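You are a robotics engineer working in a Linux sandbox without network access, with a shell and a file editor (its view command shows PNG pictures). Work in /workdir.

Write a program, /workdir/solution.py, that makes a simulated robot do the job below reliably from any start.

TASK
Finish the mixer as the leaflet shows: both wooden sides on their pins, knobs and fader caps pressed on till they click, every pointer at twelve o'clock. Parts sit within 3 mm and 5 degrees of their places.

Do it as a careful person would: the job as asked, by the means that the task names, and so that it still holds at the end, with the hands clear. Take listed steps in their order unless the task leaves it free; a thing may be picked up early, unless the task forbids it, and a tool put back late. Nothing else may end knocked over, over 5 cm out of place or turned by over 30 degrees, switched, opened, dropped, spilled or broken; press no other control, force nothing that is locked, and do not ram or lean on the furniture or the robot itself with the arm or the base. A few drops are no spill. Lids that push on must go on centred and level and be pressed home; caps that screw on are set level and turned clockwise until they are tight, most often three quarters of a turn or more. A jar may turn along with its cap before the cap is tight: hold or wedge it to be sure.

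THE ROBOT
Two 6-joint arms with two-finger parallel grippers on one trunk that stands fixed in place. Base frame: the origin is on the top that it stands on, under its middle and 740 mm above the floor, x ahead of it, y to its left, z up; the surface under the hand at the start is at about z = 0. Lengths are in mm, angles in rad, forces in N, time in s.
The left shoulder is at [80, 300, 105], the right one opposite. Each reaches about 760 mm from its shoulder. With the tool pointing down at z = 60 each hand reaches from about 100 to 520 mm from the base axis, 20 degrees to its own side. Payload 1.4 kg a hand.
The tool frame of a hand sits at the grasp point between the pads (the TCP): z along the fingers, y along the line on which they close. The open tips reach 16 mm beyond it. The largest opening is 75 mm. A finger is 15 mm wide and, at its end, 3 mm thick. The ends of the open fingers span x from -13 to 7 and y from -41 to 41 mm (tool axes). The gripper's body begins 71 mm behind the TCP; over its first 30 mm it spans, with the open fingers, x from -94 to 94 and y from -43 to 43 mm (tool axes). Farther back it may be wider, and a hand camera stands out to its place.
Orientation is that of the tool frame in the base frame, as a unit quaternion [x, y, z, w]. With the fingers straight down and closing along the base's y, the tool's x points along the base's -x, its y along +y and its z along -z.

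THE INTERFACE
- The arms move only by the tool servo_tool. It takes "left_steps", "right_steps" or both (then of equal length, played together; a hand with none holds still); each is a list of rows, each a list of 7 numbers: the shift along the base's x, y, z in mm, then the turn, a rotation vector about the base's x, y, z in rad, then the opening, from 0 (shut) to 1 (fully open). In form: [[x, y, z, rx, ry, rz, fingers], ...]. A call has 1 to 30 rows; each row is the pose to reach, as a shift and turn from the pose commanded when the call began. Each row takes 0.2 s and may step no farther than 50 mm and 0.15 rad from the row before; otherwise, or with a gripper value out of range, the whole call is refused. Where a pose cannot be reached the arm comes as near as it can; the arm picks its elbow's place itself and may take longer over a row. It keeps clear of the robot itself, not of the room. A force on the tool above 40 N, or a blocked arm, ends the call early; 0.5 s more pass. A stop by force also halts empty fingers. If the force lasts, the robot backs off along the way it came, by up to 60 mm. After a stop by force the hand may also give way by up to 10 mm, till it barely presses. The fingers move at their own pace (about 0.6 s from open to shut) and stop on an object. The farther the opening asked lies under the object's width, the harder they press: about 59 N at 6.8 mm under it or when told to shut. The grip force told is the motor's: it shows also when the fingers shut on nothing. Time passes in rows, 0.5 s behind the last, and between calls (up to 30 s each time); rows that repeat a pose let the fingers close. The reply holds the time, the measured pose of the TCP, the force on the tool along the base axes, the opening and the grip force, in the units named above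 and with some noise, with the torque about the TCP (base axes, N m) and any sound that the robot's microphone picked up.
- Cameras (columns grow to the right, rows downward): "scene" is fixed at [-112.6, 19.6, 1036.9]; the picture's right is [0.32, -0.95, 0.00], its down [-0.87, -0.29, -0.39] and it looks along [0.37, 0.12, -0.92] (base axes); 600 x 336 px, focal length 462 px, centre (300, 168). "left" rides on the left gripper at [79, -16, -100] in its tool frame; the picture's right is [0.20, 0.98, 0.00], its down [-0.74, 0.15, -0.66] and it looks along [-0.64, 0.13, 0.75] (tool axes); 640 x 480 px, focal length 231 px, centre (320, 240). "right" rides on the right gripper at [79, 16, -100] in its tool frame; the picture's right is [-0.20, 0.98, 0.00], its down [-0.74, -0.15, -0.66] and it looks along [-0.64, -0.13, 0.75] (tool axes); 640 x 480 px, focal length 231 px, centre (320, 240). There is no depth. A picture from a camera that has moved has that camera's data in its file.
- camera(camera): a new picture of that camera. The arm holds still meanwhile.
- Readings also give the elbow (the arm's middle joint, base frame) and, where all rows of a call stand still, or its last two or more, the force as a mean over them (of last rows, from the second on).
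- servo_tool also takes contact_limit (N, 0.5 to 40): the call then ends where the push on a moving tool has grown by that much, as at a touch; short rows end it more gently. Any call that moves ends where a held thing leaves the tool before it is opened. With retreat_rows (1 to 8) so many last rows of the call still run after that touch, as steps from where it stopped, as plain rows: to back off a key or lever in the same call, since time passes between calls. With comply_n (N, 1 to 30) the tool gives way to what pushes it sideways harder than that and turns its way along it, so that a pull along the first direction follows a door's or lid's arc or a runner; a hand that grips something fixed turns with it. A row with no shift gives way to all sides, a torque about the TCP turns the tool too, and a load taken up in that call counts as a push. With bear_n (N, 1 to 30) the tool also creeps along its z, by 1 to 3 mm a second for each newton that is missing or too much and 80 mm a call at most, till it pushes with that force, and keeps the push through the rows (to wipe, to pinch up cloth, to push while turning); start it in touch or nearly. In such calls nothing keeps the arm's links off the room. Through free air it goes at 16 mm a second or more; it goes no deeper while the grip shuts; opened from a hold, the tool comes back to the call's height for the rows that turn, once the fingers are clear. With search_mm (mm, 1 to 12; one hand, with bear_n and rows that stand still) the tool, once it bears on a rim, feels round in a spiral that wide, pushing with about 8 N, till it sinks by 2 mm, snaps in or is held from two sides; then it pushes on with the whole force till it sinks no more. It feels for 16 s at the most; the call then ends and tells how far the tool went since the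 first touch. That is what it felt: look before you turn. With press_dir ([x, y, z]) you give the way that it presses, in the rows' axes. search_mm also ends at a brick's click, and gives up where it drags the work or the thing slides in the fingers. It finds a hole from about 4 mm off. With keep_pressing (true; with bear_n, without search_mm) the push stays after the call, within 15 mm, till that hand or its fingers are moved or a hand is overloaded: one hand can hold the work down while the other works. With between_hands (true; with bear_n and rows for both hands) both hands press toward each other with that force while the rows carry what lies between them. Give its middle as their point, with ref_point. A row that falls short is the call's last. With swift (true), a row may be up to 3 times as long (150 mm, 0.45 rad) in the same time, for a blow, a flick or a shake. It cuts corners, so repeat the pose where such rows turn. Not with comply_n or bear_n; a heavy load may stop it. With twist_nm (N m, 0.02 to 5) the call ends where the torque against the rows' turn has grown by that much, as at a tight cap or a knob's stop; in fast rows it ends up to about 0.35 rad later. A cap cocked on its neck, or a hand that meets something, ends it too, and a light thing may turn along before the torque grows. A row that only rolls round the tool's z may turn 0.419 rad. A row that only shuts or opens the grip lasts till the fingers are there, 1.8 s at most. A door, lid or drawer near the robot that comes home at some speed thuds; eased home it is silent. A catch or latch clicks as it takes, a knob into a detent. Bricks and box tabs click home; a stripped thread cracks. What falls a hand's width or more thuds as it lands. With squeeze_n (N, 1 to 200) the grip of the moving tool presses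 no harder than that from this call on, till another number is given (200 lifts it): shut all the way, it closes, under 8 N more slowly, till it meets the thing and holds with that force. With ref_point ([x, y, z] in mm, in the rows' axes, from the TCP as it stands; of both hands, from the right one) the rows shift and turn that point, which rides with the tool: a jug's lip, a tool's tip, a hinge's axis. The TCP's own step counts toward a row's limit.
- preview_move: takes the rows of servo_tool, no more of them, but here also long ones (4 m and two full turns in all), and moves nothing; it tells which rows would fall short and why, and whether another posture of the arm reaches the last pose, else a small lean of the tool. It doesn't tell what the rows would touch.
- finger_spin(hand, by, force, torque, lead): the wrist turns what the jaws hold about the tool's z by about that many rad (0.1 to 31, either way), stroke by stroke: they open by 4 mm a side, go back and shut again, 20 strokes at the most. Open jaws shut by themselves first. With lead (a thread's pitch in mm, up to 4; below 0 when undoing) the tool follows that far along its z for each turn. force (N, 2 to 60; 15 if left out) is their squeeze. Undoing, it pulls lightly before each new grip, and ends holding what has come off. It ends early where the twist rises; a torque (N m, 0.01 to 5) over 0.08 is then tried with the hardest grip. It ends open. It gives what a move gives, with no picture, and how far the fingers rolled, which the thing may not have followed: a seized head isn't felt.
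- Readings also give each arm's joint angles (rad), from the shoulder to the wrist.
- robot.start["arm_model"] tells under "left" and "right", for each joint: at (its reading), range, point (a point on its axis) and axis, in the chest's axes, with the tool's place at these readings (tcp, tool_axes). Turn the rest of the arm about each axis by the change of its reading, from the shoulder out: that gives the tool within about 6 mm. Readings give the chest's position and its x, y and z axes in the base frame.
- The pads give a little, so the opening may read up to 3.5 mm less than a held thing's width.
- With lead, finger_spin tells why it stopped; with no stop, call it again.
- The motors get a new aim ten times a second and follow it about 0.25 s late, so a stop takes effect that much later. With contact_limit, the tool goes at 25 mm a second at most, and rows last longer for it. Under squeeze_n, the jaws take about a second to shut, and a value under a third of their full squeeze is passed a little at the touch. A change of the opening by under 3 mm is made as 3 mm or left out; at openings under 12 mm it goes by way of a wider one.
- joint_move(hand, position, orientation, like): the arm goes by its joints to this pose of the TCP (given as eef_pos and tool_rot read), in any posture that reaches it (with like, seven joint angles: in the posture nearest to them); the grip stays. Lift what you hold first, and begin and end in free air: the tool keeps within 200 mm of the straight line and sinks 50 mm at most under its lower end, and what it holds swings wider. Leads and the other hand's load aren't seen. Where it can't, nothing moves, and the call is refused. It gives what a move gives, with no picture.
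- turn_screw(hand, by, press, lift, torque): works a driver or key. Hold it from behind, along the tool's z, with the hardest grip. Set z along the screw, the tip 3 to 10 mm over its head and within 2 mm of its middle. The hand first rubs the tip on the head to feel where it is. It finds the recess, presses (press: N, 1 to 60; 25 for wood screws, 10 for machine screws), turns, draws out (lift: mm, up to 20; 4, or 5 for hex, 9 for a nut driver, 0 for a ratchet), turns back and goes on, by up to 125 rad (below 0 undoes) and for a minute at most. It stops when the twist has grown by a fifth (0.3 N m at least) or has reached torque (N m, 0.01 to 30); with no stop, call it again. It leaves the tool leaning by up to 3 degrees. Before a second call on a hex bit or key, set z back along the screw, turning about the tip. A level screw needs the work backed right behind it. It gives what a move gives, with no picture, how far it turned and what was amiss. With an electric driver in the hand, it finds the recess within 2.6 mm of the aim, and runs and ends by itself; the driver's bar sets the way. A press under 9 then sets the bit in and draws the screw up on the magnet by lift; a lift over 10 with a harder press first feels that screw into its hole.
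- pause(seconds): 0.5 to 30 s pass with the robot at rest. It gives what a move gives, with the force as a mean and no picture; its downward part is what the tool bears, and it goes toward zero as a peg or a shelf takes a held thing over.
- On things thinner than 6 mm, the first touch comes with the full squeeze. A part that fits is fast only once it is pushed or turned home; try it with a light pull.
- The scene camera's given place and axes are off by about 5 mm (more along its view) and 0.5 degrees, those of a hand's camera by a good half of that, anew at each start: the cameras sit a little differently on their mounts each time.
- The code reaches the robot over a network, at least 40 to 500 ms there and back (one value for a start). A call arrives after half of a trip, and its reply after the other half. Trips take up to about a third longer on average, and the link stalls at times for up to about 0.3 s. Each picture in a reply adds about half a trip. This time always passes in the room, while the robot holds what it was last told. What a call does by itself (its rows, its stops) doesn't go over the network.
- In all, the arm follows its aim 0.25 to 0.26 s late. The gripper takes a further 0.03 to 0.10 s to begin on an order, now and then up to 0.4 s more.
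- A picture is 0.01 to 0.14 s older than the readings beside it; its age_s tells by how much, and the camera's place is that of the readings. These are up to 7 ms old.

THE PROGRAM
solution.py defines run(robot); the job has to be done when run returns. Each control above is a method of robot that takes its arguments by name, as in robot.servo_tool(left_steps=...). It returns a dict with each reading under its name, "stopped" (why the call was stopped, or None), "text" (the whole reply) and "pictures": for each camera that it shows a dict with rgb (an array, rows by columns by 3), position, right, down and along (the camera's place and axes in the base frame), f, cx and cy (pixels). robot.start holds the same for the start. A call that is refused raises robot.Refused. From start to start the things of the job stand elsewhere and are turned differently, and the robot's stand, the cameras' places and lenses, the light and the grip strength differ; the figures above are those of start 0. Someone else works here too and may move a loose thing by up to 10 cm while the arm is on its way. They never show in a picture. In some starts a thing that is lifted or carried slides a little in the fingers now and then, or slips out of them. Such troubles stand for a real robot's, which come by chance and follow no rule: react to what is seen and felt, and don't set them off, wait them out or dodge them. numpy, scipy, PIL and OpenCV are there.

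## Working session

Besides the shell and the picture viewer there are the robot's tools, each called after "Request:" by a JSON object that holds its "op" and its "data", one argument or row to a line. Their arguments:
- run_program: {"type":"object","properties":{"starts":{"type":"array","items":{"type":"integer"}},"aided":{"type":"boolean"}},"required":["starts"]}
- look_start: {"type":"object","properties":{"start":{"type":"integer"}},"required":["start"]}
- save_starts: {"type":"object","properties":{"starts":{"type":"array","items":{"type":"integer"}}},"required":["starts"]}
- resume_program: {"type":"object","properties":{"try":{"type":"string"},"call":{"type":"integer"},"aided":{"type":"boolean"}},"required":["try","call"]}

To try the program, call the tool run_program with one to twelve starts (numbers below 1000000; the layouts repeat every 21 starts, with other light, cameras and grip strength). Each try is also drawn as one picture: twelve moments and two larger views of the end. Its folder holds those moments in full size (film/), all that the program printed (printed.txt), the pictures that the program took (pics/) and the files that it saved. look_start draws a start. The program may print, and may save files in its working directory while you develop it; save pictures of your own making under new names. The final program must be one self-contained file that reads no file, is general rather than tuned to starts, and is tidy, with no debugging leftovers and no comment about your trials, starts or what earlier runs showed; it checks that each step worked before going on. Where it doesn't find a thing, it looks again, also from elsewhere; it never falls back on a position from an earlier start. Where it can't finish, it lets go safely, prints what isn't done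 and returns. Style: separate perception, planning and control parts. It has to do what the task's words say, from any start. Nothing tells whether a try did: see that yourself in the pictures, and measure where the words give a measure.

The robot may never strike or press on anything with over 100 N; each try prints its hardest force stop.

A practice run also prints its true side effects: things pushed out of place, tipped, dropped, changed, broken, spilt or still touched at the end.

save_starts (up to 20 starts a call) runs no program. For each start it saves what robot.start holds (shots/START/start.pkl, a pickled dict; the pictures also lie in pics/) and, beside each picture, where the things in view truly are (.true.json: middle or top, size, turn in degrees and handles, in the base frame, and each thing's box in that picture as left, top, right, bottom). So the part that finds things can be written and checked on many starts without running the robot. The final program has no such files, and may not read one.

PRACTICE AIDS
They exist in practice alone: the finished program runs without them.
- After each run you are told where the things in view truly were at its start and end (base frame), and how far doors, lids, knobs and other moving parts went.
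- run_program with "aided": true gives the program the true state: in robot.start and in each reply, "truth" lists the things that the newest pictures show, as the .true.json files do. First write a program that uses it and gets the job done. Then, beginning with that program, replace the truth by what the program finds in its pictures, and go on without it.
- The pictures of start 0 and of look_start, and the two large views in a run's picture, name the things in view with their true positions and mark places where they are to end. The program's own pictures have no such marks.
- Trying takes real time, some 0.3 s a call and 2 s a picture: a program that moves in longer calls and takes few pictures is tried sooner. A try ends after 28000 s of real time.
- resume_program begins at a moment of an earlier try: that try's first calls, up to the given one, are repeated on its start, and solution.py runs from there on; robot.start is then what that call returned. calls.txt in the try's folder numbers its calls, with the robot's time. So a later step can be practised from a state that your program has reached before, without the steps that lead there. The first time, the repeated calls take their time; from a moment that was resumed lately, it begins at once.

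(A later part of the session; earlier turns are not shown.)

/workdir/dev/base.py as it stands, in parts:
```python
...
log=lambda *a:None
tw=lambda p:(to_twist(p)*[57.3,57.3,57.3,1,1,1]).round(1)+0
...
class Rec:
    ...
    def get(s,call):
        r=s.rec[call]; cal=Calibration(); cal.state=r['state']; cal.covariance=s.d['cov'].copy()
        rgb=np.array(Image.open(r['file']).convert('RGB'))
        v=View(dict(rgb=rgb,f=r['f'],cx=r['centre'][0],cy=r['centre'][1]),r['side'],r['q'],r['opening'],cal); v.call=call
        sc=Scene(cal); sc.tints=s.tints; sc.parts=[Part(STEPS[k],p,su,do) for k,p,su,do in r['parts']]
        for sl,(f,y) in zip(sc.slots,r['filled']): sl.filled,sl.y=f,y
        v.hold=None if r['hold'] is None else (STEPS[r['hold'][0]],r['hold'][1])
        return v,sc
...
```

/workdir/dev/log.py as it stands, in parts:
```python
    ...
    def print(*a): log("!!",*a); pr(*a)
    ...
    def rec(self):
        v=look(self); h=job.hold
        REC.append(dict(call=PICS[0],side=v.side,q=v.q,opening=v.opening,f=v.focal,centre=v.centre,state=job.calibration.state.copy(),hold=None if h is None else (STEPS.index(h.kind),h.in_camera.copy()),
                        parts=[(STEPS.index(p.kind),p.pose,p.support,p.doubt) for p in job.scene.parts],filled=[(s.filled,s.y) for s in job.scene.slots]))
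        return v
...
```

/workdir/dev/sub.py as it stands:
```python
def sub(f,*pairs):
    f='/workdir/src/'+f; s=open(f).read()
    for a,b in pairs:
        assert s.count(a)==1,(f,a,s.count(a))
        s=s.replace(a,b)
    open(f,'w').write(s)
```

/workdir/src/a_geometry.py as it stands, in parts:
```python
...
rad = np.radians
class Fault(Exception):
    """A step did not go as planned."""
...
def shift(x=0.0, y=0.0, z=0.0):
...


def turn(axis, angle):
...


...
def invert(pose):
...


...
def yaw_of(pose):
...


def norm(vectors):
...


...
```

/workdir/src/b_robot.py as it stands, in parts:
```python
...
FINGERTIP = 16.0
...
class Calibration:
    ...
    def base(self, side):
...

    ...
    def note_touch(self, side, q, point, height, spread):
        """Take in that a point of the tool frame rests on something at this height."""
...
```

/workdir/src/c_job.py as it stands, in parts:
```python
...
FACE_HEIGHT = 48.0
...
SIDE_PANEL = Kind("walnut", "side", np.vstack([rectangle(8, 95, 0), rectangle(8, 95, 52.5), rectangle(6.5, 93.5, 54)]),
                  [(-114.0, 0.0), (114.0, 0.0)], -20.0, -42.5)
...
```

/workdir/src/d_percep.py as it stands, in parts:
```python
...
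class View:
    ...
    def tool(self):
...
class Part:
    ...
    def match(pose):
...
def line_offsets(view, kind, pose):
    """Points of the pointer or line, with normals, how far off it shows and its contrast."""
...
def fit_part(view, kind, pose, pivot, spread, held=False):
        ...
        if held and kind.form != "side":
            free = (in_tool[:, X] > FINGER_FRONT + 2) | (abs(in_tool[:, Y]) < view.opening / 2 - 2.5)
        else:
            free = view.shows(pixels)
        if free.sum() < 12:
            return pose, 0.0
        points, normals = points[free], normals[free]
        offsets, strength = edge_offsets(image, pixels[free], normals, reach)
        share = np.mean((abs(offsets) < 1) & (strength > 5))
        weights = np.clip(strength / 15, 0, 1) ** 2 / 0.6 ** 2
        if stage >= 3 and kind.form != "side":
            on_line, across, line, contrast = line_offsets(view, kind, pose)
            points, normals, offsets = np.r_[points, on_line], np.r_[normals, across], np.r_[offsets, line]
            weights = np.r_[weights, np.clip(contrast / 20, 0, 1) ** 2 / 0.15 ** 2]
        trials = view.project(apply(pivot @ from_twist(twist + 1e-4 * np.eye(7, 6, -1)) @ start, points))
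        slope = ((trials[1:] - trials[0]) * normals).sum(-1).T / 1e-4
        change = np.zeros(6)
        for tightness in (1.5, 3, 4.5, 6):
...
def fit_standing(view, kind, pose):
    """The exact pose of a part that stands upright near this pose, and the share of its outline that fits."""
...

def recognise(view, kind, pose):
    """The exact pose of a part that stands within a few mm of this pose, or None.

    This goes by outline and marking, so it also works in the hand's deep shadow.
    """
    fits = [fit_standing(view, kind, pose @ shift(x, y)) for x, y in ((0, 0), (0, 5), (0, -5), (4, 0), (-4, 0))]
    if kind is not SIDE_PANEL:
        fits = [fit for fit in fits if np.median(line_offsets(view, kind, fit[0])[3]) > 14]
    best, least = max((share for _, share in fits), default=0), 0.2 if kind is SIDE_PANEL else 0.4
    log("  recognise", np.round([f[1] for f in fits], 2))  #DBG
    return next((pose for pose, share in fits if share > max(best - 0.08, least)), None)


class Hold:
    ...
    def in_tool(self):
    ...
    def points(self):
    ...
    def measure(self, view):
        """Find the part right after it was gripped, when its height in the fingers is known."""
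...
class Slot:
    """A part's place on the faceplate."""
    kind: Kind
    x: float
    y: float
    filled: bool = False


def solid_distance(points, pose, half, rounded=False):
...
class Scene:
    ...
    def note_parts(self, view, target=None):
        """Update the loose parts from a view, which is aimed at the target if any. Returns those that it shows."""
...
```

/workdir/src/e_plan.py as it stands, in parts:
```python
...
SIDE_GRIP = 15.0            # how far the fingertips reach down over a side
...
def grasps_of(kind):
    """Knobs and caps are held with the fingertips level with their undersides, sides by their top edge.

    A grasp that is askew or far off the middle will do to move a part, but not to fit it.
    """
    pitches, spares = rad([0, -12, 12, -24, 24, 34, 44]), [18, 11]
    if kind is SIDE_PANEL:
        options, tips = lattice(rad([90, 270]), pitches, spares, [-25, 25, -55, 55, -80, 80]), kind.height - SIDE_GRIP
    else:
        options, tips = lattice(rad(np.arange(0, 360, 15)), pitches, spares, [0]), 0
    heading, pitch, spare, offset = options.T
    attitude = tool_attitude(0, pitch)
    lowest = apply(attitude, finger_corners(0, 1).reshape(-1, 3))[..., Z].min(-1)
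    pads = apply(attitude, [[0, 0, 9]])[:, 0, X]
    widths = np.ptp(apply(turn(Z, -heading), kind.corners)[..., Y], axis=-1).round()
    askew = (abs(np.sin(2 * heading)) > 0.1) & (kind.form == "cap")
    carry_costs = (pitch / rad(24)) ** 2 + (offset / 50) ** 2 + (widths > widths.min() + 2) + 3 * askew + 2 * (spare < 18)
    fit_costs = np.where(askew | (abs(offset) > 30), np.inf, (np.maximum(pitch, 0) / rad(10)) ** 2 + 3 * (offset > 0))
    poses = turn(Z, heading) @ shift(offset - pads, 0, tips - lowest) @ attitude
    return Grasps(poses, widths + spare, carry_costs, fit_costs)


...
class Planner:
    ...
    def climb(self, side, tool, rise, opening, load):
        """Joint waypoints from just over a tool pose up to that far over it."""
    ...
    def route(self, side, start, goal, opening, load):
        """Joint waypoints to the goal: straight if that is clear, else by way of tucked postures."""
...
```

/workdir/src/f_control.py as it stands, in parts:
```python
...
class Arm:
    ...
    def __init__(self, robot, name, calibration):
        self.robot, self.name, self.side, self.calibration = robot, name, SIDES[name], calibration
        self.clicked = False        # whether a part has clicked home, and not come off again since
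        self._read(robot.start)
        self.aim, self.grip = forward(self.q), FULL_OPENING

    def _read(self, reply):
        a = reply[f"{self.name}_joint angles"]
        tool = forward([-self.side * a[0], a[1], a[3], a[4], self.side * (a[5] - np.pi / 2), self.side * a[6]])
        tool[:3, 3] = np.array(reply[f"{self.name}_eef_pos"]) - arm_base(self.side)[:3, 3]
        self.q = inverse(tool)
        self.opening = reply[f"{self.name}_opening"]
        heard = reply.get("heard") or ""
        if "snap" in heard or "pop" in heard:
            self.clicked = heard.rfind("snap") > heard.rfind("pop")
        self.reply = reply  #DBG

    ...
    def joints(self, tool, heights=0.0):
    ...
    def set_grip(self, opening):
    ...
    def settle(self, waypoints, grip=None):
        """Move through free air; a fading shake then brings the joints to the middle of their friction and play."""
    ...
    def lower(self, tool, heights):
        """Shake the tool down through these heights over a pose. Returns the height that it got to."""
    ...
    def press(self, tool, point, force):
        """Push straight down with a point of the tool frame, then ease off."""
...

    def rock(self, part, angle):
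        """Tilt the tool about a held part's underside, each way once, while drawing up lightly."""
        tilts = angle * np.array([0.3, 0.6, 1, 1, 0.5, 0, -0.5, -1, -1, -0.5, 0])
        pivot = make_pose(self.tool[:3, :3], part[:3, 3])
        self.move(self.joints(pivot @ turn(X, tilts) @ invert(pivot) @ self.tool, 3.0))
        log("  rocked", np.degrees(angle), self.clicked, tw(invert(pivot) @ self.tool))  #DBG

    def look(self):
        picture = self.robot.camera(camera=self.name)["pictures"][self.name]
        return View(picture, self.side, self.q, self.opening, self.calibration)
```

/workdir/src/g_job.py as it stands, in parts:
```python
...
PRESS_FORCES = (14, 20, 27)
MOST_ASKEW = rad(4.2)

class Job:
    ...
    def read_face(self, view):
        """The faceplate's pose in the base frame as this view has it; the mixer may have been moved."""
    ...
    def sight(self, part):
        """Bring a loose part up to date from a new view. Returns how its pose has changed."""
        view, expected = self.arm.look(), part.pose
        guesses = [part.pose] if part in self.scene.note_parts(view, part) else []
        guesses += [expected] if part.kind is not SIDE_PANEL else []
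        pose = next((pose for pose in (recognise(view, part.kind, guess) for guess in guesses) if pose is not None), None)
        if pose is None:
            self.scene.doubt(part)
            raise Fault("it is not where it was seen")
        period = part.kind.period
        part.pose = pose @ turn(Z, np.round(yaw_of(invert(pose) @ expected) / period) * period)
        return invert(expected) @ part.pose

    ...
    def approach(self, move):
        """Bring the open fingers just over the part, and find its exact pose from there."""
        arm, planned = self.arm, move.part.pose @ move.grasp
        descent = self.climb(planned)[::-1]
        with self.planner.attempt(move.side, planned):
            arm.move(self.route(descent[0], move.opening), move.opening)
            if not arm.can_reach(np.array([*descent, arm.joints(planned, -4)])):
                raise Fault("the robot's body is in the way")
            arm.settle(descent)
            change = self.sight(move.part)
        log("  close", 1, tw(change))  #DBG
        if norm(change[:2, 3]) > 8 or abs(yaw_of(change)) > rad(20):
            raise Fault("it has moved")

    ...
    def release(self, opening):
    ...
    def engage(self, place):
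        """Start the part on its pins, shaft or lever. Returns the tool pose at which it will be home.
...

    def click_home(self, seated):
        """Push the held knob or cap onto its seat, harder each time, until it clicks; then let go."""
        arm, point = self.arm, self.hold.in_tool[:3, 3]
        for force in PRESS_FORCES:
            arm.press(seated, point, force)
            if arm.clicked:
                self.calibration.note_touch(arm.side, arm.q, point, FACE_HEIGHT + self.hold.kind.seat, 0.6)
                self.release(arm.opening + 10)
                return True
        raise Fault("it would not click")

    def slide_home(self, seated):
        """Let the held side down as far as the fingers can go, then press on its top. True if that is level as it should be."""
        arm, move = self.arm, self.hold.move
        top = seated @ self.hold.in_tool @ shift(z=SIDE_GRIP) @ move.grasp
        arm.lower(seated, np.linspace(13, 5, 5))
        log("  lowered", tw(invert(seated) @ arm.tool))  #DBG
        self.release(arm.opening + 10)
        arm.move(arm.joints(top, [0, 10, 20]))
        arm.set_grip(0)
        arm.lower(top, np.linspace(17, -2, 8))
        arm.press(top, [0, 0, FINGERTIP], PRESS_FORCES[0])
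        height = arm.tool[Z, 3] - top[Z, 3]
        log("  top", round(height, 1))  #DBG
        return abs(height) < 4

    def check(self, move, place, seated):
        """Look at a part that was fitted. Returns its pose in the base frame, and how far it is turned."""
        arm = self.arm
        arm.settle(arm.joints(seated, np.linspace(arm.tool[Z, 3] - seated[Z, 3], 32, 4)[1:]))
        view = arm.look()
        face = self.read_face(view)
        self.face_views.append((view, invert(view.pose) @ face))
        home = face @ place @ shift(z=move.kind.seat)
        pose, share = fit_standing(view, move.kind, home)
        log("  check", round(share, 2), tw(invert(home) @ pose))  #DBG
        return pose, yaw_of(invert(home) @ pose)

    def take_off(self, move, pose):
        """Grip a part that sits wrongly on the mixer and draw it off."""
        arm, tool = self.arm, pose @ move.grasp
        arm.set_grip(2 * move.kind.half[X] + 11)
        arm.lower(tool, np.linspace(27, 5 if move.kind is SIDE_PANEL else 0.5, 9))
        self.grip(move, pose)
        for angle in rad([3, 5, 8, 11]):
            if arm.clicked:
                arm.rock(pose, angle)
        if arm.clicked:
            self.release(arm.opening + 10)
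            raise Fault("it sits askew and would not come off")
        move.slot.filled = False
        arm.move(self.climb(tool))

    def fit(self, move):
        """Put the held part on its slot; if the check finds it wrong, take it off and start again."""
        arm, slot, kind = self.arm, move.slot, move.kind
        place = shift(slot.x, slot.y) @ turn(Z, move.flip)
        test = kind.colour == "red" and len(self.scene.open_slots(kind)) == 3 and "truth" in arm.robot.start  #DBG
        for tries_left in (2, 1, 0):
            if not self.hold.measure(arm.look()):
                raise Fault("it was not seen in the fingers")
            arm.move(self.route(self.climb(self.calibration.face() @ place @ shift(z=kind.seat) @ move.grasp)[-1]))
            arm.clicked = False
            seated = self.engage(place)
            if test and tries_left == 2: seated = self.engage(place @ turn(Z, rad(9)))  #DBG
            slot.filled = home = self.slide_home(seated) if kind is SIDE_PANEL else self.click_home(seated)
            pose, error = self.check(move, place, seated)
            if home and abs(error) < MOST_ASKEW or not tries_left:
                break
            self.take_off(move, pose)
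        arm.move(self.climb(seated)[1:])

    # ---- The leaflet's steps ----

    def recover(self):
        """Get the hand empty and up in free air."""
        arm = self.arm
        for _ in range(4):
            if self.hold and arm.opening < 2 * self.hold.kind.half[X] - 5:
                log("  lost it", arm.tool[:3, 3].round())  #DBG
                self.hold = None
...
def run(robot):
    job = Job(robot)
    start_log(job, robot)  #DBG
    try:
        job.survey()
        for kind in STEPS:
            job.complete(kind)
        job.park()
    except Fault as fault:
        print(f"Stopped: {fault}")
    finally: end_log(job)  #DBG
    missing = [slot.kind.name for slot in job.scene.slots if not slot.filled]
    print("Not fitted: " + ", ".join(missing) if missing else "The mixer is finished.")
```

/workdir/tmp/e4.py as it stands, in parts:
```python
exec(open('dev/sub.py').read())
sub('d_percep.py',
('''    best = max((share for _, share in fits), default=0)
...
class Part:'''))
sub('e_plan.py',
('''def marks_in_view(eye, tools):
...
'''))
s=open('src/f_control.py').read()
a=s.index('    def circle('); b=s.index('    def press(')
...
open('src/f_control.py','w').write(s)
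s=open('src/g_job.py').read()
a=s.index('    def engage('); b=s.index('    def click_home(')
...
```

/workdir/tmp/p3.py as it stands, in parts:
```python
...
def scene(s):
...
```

View /workdir/tmp/a.png

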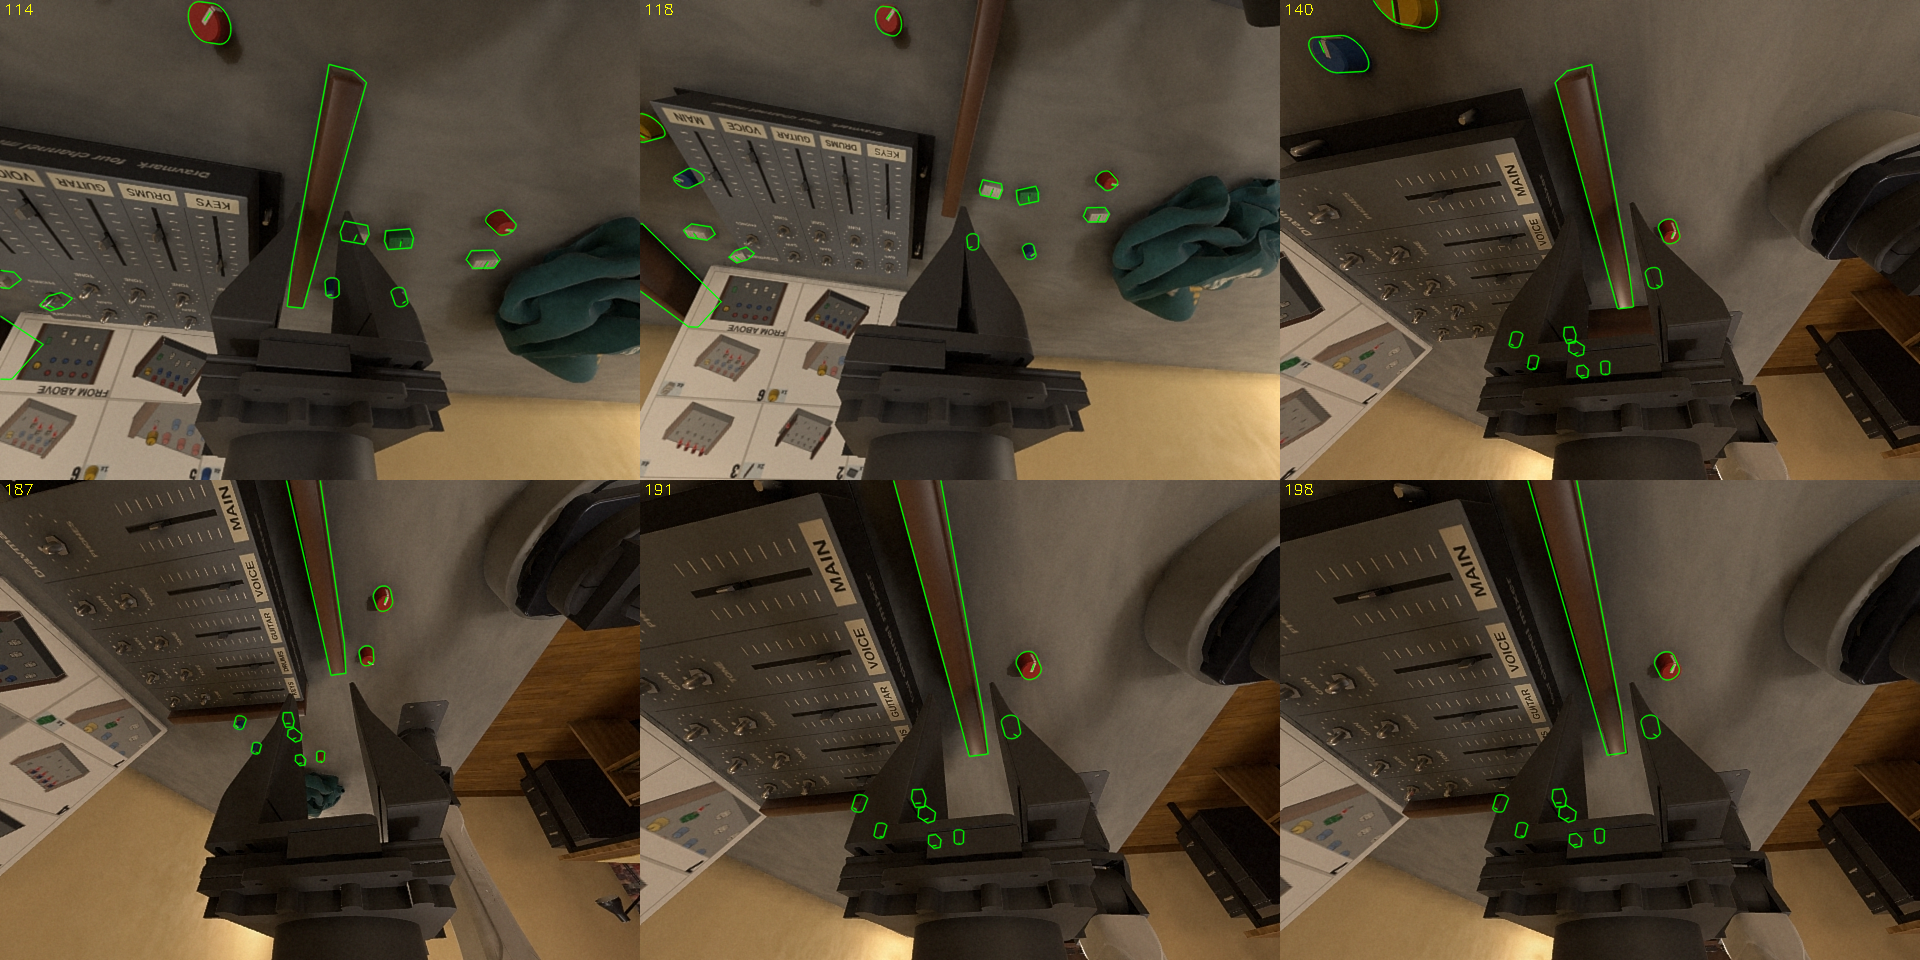

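```bash
cd /workdir && cat dev/sub.py && cat > tmp/e1.py <<'EOF'
exec(open('dev/sub.py').read())
sub('d_percep.py',
("""        share = np.mean((abs(offsets) < 1) & (strength > 5))
""","""        on_end = abs(points[:, Y]) > 90         # of a side: short, but all that tells its place lengthwise
        share = np.average((abs(offsets) < 1) & (strength > 5), weights=1 + 4 * on_end)
"""),
("""def recognise(view, kind, pose):
    \"\"\"The exact pose of a part that stands within a few mm of this pose, or None.
""","""def recognise(view, kind, pose, least=0.4):
    \"\"\"The exact pose of a part that stands within a few mm of this pose, or None if too little of its outline fits.
"""),
("""    fits = [fit_standing(view, kind, pose @ shift(x, y)) for x, y in ((0, 0), (0, 5), (0, -5), (4, 0), (-4, 0))]
    if kind is not SIDE_PANEL:
        fits = [fit for fit in fits if np.median(line_offsets(view, kind, fit[0])[3]) > 14]
    best, least = max((share for _, share in fits), default=0), 0.2 if kind is SIDE_PANEL else 0.4
""","""    starts = [(0, 0), (0, 5), (0, -5), (4, 0), (-4, 0)] + [(0, 10), (0, -10), (0, 15), (0, -15)] * (kind is SIDE_PANEL)
    fits = [fit_standing(view, kind, pose @ shift(*start)) for start in starts]
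    if kind is not SIDE_PANEL:
        fits = [fit for fit in fits if np.median(line_offsets(view, kind, fit[0])[3]) > 14]
    best = max((share for _, share in fits), default=0)
"""))
sub('e_plan.py',
("np.where(askew | (abs(offset) > 30), np.inf, (np.maximum(pitch, 0) / rad(10)) ** 2 + 3 * (offset > 0))",
 "np.where(askew | (offset > 0) | (offset < -30), np.inf, (np.maximum(pitch, 0) / rad(10)) ** 2)"),
("""    A grasp that is askew or far off the middle will do to move a part, but not to fit it.
""","""    To fit a part the grasp has to be square, and a side's near end has to be in the camera's view.
    The other grasps will do to move a part.
"""))
sub('f_control.py',
(open('src/f_control.py').read().split("    def rock(")[1].split("    def look(")[0].join(["    def rock(",""]),""),
("""        self.clicked = False        # whether a part has clicked home, and not come off again since
""","""        self.clicked = False        # set when a part is heard to click home
"""),
("""        heard = reply.get("heard") or ""
        if "snap" in heard or "pop" in heard:
            self.clicked = heard.rfind("snap") > heard.rfind("pop")
""","""        self.clicked |= "snap" in (reply.get("heard") or "")
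"""))
g=open('src/g_job.py').read()
a=g.index("    def take_off("); b=g.index("    # ---- The leaflet's steps")
sub('g_job.py',
(g[a:b],'''    def fit(self, move):
        """Put the held part on its slot, push it home and check it."""
        arm, slot, kind = self.arm, move.slot, move.kind
        place = shift(slot.x, slot.y) @ turn(Z, move.flip)
        if not self.hold.measure(arm.look()):
            raise Fault("it was not seen in the fingers")
        arm.move(self.route(self.climb(self.calibration.face() @ place @ shift(z=kind.seat) @ move.grasp)[-1]))
        arm.clicked = False
        seated = self.engage(place)
        if kind is SIDE_PANEL:
            self.slide_home(seated)
        else:
            self.click_home(seated)
        self.check(move, place, seated)
        arm.move(self.climb(seated)[1:])

'''),
(g[g.index("    def click_home("):g.index("    def take_off(")],'''    def click_home(self, seated):
        """Push the held knob or cap onto its seat, harder each time, until it clicks; then let go."""
        arm, move, point = self.arm, self.hold.move, self.hold.in_tool[:3, 3]
        for force in PRESS_FORCES:
            arm.press(seated, point, force)
            if arm.clicked:
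                move.slot.filled = True
                self.calibration.note_touch(arm.side, arm.q, point, FACE_HEIGHT + move.kind.seat, 0.6)
                return self.release(arm.opening + 10)
        raise Fault("it would not click")

    def slide_home(self, seated):
        """Let the held side down as far as the fingers can go, then press on its top until that is at its height."""
        arm, move = self.arm, self.hold.move
        top = seated @ self.hold.in_tool @ shift(z=SIDE_GRIP) @ move.grasp
        arm.lower(seated, np.linspace(13, 5, 5))
        log("  lowered", tw(invert(seated) @ arm.tool))  #DBG
        move.slot.filled = True
        self.release(arm.opening + 10)
        arm.move(arm.joints(top, [0, 10, 20]))
        arm.set_grip(0)
        arm.lower(top, np.linspace(17, -2, 8))
        for force in PRESS_FORCES:
            arm.press(top, [0, 0, FINGERTIP], force)
            log("  top", round(arm.tool[Z, 3] - top[Z, 3], 1))  #DBG
            if arm.tool[Z, 3] < top[Z, 3] + 3:
                return
        move.slot.flaw = "stands proud"

    def check(self, move, place, seated):
        """Look at how a fitted part sits."""
        arm = self.arm
        arm.settle(arm.joints(seated, np.linspace(arm.tool[Z, 3] - seated[Z, 3], 32, 4)[1:]))
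        view = arm.look()
        face = self.read_face(view)
        self.face_views.append((view, invert(view.pose) @ face))
        home = face @ place @ shift(z=move.kind.seat)
        pose, share = fit_standing(view, move.kind, home)
        log("  check", round(share, 2), tw(invert(home) @ pose))  #DBG
        if abs(yaw_of(invert(home) @ pose)) > MOST_ASKEW:
            move.slot.flaw = "sits askew"

'''),
("MOST_ASKEW = rad(4.2)","MOST_ASKEW = rad(5)"),
("""        guesses = [part.pose] if part in self.scene.note_parts(view, part) else []
        guesses += [expected] if part.kind is not SIDE_PANEL else []
        pose = next((pose for pose in (recognise(view, part.kind, guess) for guess in guesses) if pose is not None), None)
""","""        pose = None
        if part in self.scene.note_parts(view, part):
            pose = recognise(view, part.kind, part.pose, 0.2 if part.kind is SIDE_PANEL else 0.4)
        if pose is None:
            pose = recognise(view, part.kind, expected)
"""),
("""        if norm(change[:2, 3]) > 8 or abs""","""        if norm(change[:2, 3] * [1, 0.3 if move.kind is SIDE_PANEL else 1]) > 8 or abs"""),
("""    missing = [slot.kind.name for slot in job.scene.slots if not slot.filled]
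    print("Not fitted: " + ", ".join(missing) if missing else "The mixer is finished.")
""","""    faults = [f"a {slot.kind.name} {slot.flaw or 'is not fitted'}" for slot in job.scene.slots if slot.flaw or not slot.filled]
    print("Not done: " + "; ".join(faults) if faults else "The mixer is finished.")
"""))
sub('d_percep.py',("""    filled: bool = False
""","""    filled: bool = False
    flaw: str = ""
"""))
EOF
python3 tmp/e1.py && dev/build.sh && cat > tmp/s1.py <<'EOF'
exec(open('/workdir/dev/base.py').read())
import re,os
for run in sorted(os.listdir('/workdir/runs')):
    if run<sys.argv[1] or not os.path.exists(f'/workdir/runs/{run}/rec.pkl'): continue
    R=Rec(run); cur=None
    for l in open(f'/workdir/runs/{run}/log.txt'):
        m=re.match(r'(\d+) (walnut side|\w+ \w+) [LR] at \[\s*(\S+)\s+(\S+?)\s*\]',l)
        if m: cur=(m[2],np.array([float(m[3]),float(m[4])]))
        if cur and cur[0]=='walnut side' and ('hover' in l or 'close' in l or 'not where' in l):
            c=int(l.split()[0])
            if c not in R.rec: continue
            v,sc=R.get(c); part=min([p for p in sc.parts if p.kind is SIDE_PANEL],key=lambda p:norm(p.pose[:2,3]-cur[1])); exp=part.pose
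            shown=part in sc.note_parts(v,part)
            a=recognise(v,SIDE_PANEL,part.pose,0.2) if shown else None; b=recognise(v,SIDE_PANEL,exp)
            f=lambda p:None if p is None else (p[:2,3].round(1),round(fit_standing(v,SIDE_PANEL,p)[1],2))
            print(run,c,l.split()[1],exp[:2,3].round(1),f(a),f(b))
EOF
python3 tmp/s1.py 021 2>&1 | cut -c1-170
```

```text
def sub(f,*pairs):
    f='/workdir/src/'+f; s=open(f).read()
    for a,b in pairs:
        assert s.count(a)==1,(f,a,s.count(a))
        s=s.replace(a,b)
    open(f,'w').write(s)
1830 solution.py
023_start43 110 hover [256.  166.5] (array([251.2, 167.1]), np.float64(0.66)) (array([251.2, 167.1]), np.float64(0.67))
023_start43 114 close [251.2 167.1] (array([252.3, 166.1]), np.float64(0.54)) (array([252.3, 166.1]), np.float64(0.52))
023_start43 122 hover [ 500.7 -265.7] (array([ 499.8, -268.1]), np.float64(0.85)) (array([ 499.8, -268.1]), np.float64(0.85))
023_start43 126 close [ 499.8 -268.1] (array([ 500.6, -267.5]), np.float64(0.8)) (array([ 500.6, -267.5]), np.float64(0.81))
023_start43 136 hover [180. -20.] (array([181.3, -13.4]), np.float64(0.74)) (array([181.3, -13.8]), np.float64(0.74))
023_start43 140 !! [181.3 -13.4] None (array([180.7, -13.4]), np.float64(0.78))
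023_start43 160 hover [206.5 166.4] (array([202.6, 167.9]), np.float64(0.78)) (array([202.6, 167.9]), np.float64(0.78))
023_start43 164 close [202.6 167.9] (array([203.3, 167. ]), np.float64(0.6)) (array([203.3, 167. ]), np.float64(0.6))
023_start43 187 hover [181.5 -13.2] (array([180.5, -13.1]), np.float64(0.97)) (array([180.5, -13.1]), np.float64(0.97))
023_start43 191 close [180.5 -13.1] (array([180.9, -22.9]), np.float64(0.86)) (array([180.9, -14.1]), np.float64(0.94))
023_start43 194 hover [180.9 -22.9] (array([181.4, -15.5]), np.float64(0.93)) (array([181.4, -15.3]), np.float64(0.96))
023_start43 198 close [181.4 -15.5] (array([180.1, -13.4]), np.float64(0.97)) (array([180.1, -13.3]), np.float64(0.96))
023_start43 201 hover [180.2 -25.4] (array([181.7, -14.3]), np.float64(0.94)) (array([181.7, -14.1]), np.float64(0.94))
023_start43 205 close [181.7 -14.3] (array([180.9, -14.5]), np.float64(0.98)) (array([180.9, -14. ]), np.float64(0.98))
023_start43 208 hover [180.9 -28.2] (array([181. , -13.3]), np.float64(0.91)) (array([181. , -14.8]), np.float64(0.93))
023_start43 212 close [181.  -13.3] (array([180.6, -13.3]), np.float64(0.95)) (array([180.6, -13. ]), np.float64(0.96))
023_start43 215 hover [180.7 -23.7] (array([181.6, -14.1]), np.float64(0.92)) (array([181.7, -15.8]), np.float64(0.93))
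023_start43 219 close [181.6 -14.1] (array([180.8, -14.7]), np.float64(0.95)) (array([180.8, -14.1]), np.float64(0.96))
023_start43 222 hover [180.8 -29. ] (array([181.5, -14.5]), np.float64(0.89)) (array([181.5, -15.3]), np.float64(0.87))
023_start43 226 close [181.5 -14.5] (array([180.1, -14.3]), np.float64(0.96)) (array([180.1, -14.1]), np.float64(0.96))
023_start43 229 hover [180.1 -29.1] (array([181. , -14.3]), np.float64(0.93)) (array([181. , -15.2]), np.float64(0.89))
023_start43 233 close [181.  -14.3] (array([180.1, -13.4]), np.float64(0.97)) (array([180.1, -13.2]), np.float64(0.97))
023_start43 236 hover [180.2 -24.2] (array([180.9, -13.6]), np.float64(0.85)) (array([180.9, -14.1]), np.float64(0.84))
023_start43 240 close [180.9 -13.6] (array([180.1, -14.6]), np.float64(0.95)) (array([180.1, -13.8]), np.float64(0.96))
023_start43 243 hover [180.2 -28.2] (array([181.7, -14.4]), np.float64(0.93)) (array([181.7, -14.8]), np.float64(0.93))
023_start43 247 close [181.7 -14.4] (array([180.6, -14.9]), np.float64(0.97)) (array([180.6, -14.6]), np.float64(0.96))
023_start58 110 hover [314.4 -66.3] (array([315.7, -68.8]), np.float64(0.66)) (array([314.7, -68.8]), np.float64(0.63))
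023_start58 114 close [315.7 -68.8] (array([313.7, -69.1]), np.float64(0.63)) (array([313.9, -69.1]), np.float64(0.62))
023_start58 138 hover [568.9 331.8] (array([565.4, 331.7]), np.float64(0.79)) (array([565.4, 331.7]), np.float64(0.79))
023_start58 142 close [565.4 331.7] (array([565.2, 333.5]), np.float64(0.43)) (array([565.2, 333.4]), np.float64(0.43))
023_start58 152 hover [100.  60.] (array([99.7, 53.4]), np.float64(0.68)) (array([99.6, 53.7]), np.float64(0.68))
023_start58 156 close [99.7 53.4] (array([99.4, 54.3]), np.float64(0.6)) (array([99.4, 54.3]), np.float64(0.61))
```

```bash
cd /workdir && cat tmp/p3.py && time python3 tmp/p3.py $(seq 0 20) 2>&1 | cut -c1-260
```

```text
exec(open('/workdir/dev/base.py').read())
L=pickle.load(open('tmp/layouts.pkl','rb')); SC=pickle.load(open('tmp/scenes.pkl','rb'))
def scene(s):
    cal=Calibration(); sc=Scene(cal); m=L[s][0]; cal.set_mixer(shift(*m['centre'])@turn(Z,rad(m['yaw'])))
    for t in L[s]:
        for k in STEPS:
            if t['name'].split()[0]==k.colour and t['name'].split()[-1] in ('knob','cap','panel'): sc.parts.append(Part(k,shift(*t['centre'][:2])@turn(Z,rad(t['yaw'])),4,200))
    g=lattice(np.arange(0,200,3),np.arange(-210,210,3)); P=np.c_[g[:,0]+505,g[:,1]+m['centre'][1]-15,25+g[:,0]*1.25]
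    for p in sc.parts: P=P[solid_distance(P*[1,1,0],p.pose,p.kind.half)>25]
    sc.tints={}; sc.tints={1:1}; globals().update(seen_through=lambda v,t,p:np.zeros(len(p))); sc.map_clutter(P,[type("V",(),dict(side=1))])
    for sl,y in zip(sc.slots[-5:],[-30,-55,-40,-62,-36]): sl.y=y
    return cal,sc
if __name__=='__main__':
  for s in map(int,sys.argv[1:]):
    cal,sc=scene(s); pl=Planner(sc); pl.sides=[sd for sd in (1,-1) if len(pl.calibration_postures(sd))]; t0=time.time(); out=[]; side=1; q=parked(1); vias=0; worst=99
    for k in STEPS:
        for n in range(12):
            if not sc.candidates(k): break
            mv=pl.next_move(sc.candidates(k),sc.open_slots(k),side)
            if mv is None: out.append(f'FAIL({k.name} {[p.pose[:2,3].round().tolist() for p in sc.candidates(k)]})'); break
            if mv.side!=side: q=parked(mv.side)
            side=mv.side; pitch=round(np.degrees(np.arcsin(-mv.grasp[Z,X])))
            out.append(f"{k.colour[0]}{'L' if side>0 else 'R'}{'*' if mv.place is not None else ''}{mv.cost:.0f}"+(f'/{pitch}' if pitch else ''))
            a=pl.above(side,mv.part.pose@mv.grasp,CARRY_HEIGHT,mv.opening)
            goal=mv.place if mv.place is not None else cal.face()@shift(mv.slot.x,mv.slot.y,k.seat)@turn(Z,mv.flip)
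            b=pl.above(side,goal@mv.grasp,CARRY_HEIGHT-goal[Z,3],20); assert min(joint_margin(a),joint_margin(b))>0.02
            load=apply(invert(mv.grasp),lattice([-1,1],np.linspace(-1,1,5),[0])*k.half)
            r1=pl.route(side,q,a,mv.opening,NO_LOAD); sc.parts.remove(mv.part); r2=pl.route(side,a,b,16,load); vias+=len(r1)+len(r2)-2
            for st,r,ld in ((q,r1,load[:0]),(a,r2,load)):
                Q=np.vstack([np.linspace(x,y,20) for x,y in zip([st]+r,r)]); g=pl.clearance(side,Q,20,ld); worst=min(worst,g.min()); g.min()<5 and print("  tight",k.name,len(r),len(ld),g[::3].round(),st,r[-1])
            q=b
            if mv.place is None: mv.slot.filled=True
            else: mv.part.pose=mv.place; sc.parts.append(mv.part)
    print(s,pl.sides,f"{time.time()-t0:.0f}s vias {vias} gap {worst:.0f}:"," ".join(o for o in out if "*" in o or "FAIL" in o or float(o[2:].split("/")[0])>4),flush=True)
0 [1, -1] 9s vias 0 gap 16: bL*14/-24 gL9
1 [1, -1] 10s vias 1 gap 14: bR6 yR7 wR5/12
2 [1, -1] 8s vias 0 gap 12: rL7/24
3 [1, -1] 7s vias 1 gap 29: 
4 [1, -1] 7s vias 1 gap 23: bL8/-12
5 [1, -1] 9s vias 0 gap 18: wL*20/-12 wR5/12 bR6
6 [1, -1] 8s vias 0 gap 18: 
7 [1, -1] 9s vias 0 gap 12: 
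8 [1, -1] 8s vias 1 gap 12: 
9 [-1] 5s vias 0 gap 29: wR*17/34
10 [1, -1] 10s vias 0 gap 16: gL*28/12
11 [1, -1] 7s vias 0 gap 14: rR5/-24
12 [1, -1] 7s vias 0 gap 11: gR7/12
13 [1, -1] 8s vias 1 gap 9: 
14 [1, -1] 8s vias 0 gap 9: wR9/-12
15 [1, -1] 8s vias 0 gap 16: 
16 [1, -1] 9s vias 1 gap 8: wL*19/12 yL5
17 [1, -1] 7s vias 0 gap 19: 
18 [1, -1] 8s vias 0 gap 14: 
19 [1, -1] 6s vias 0 gap 24: wR5 rR9/-12 gR5/-12
20 [1, -1] 10s vias 2 gap 6: rR11/12
real	2m55.206s
user	2m53.387s
sys	0m1.226s
```

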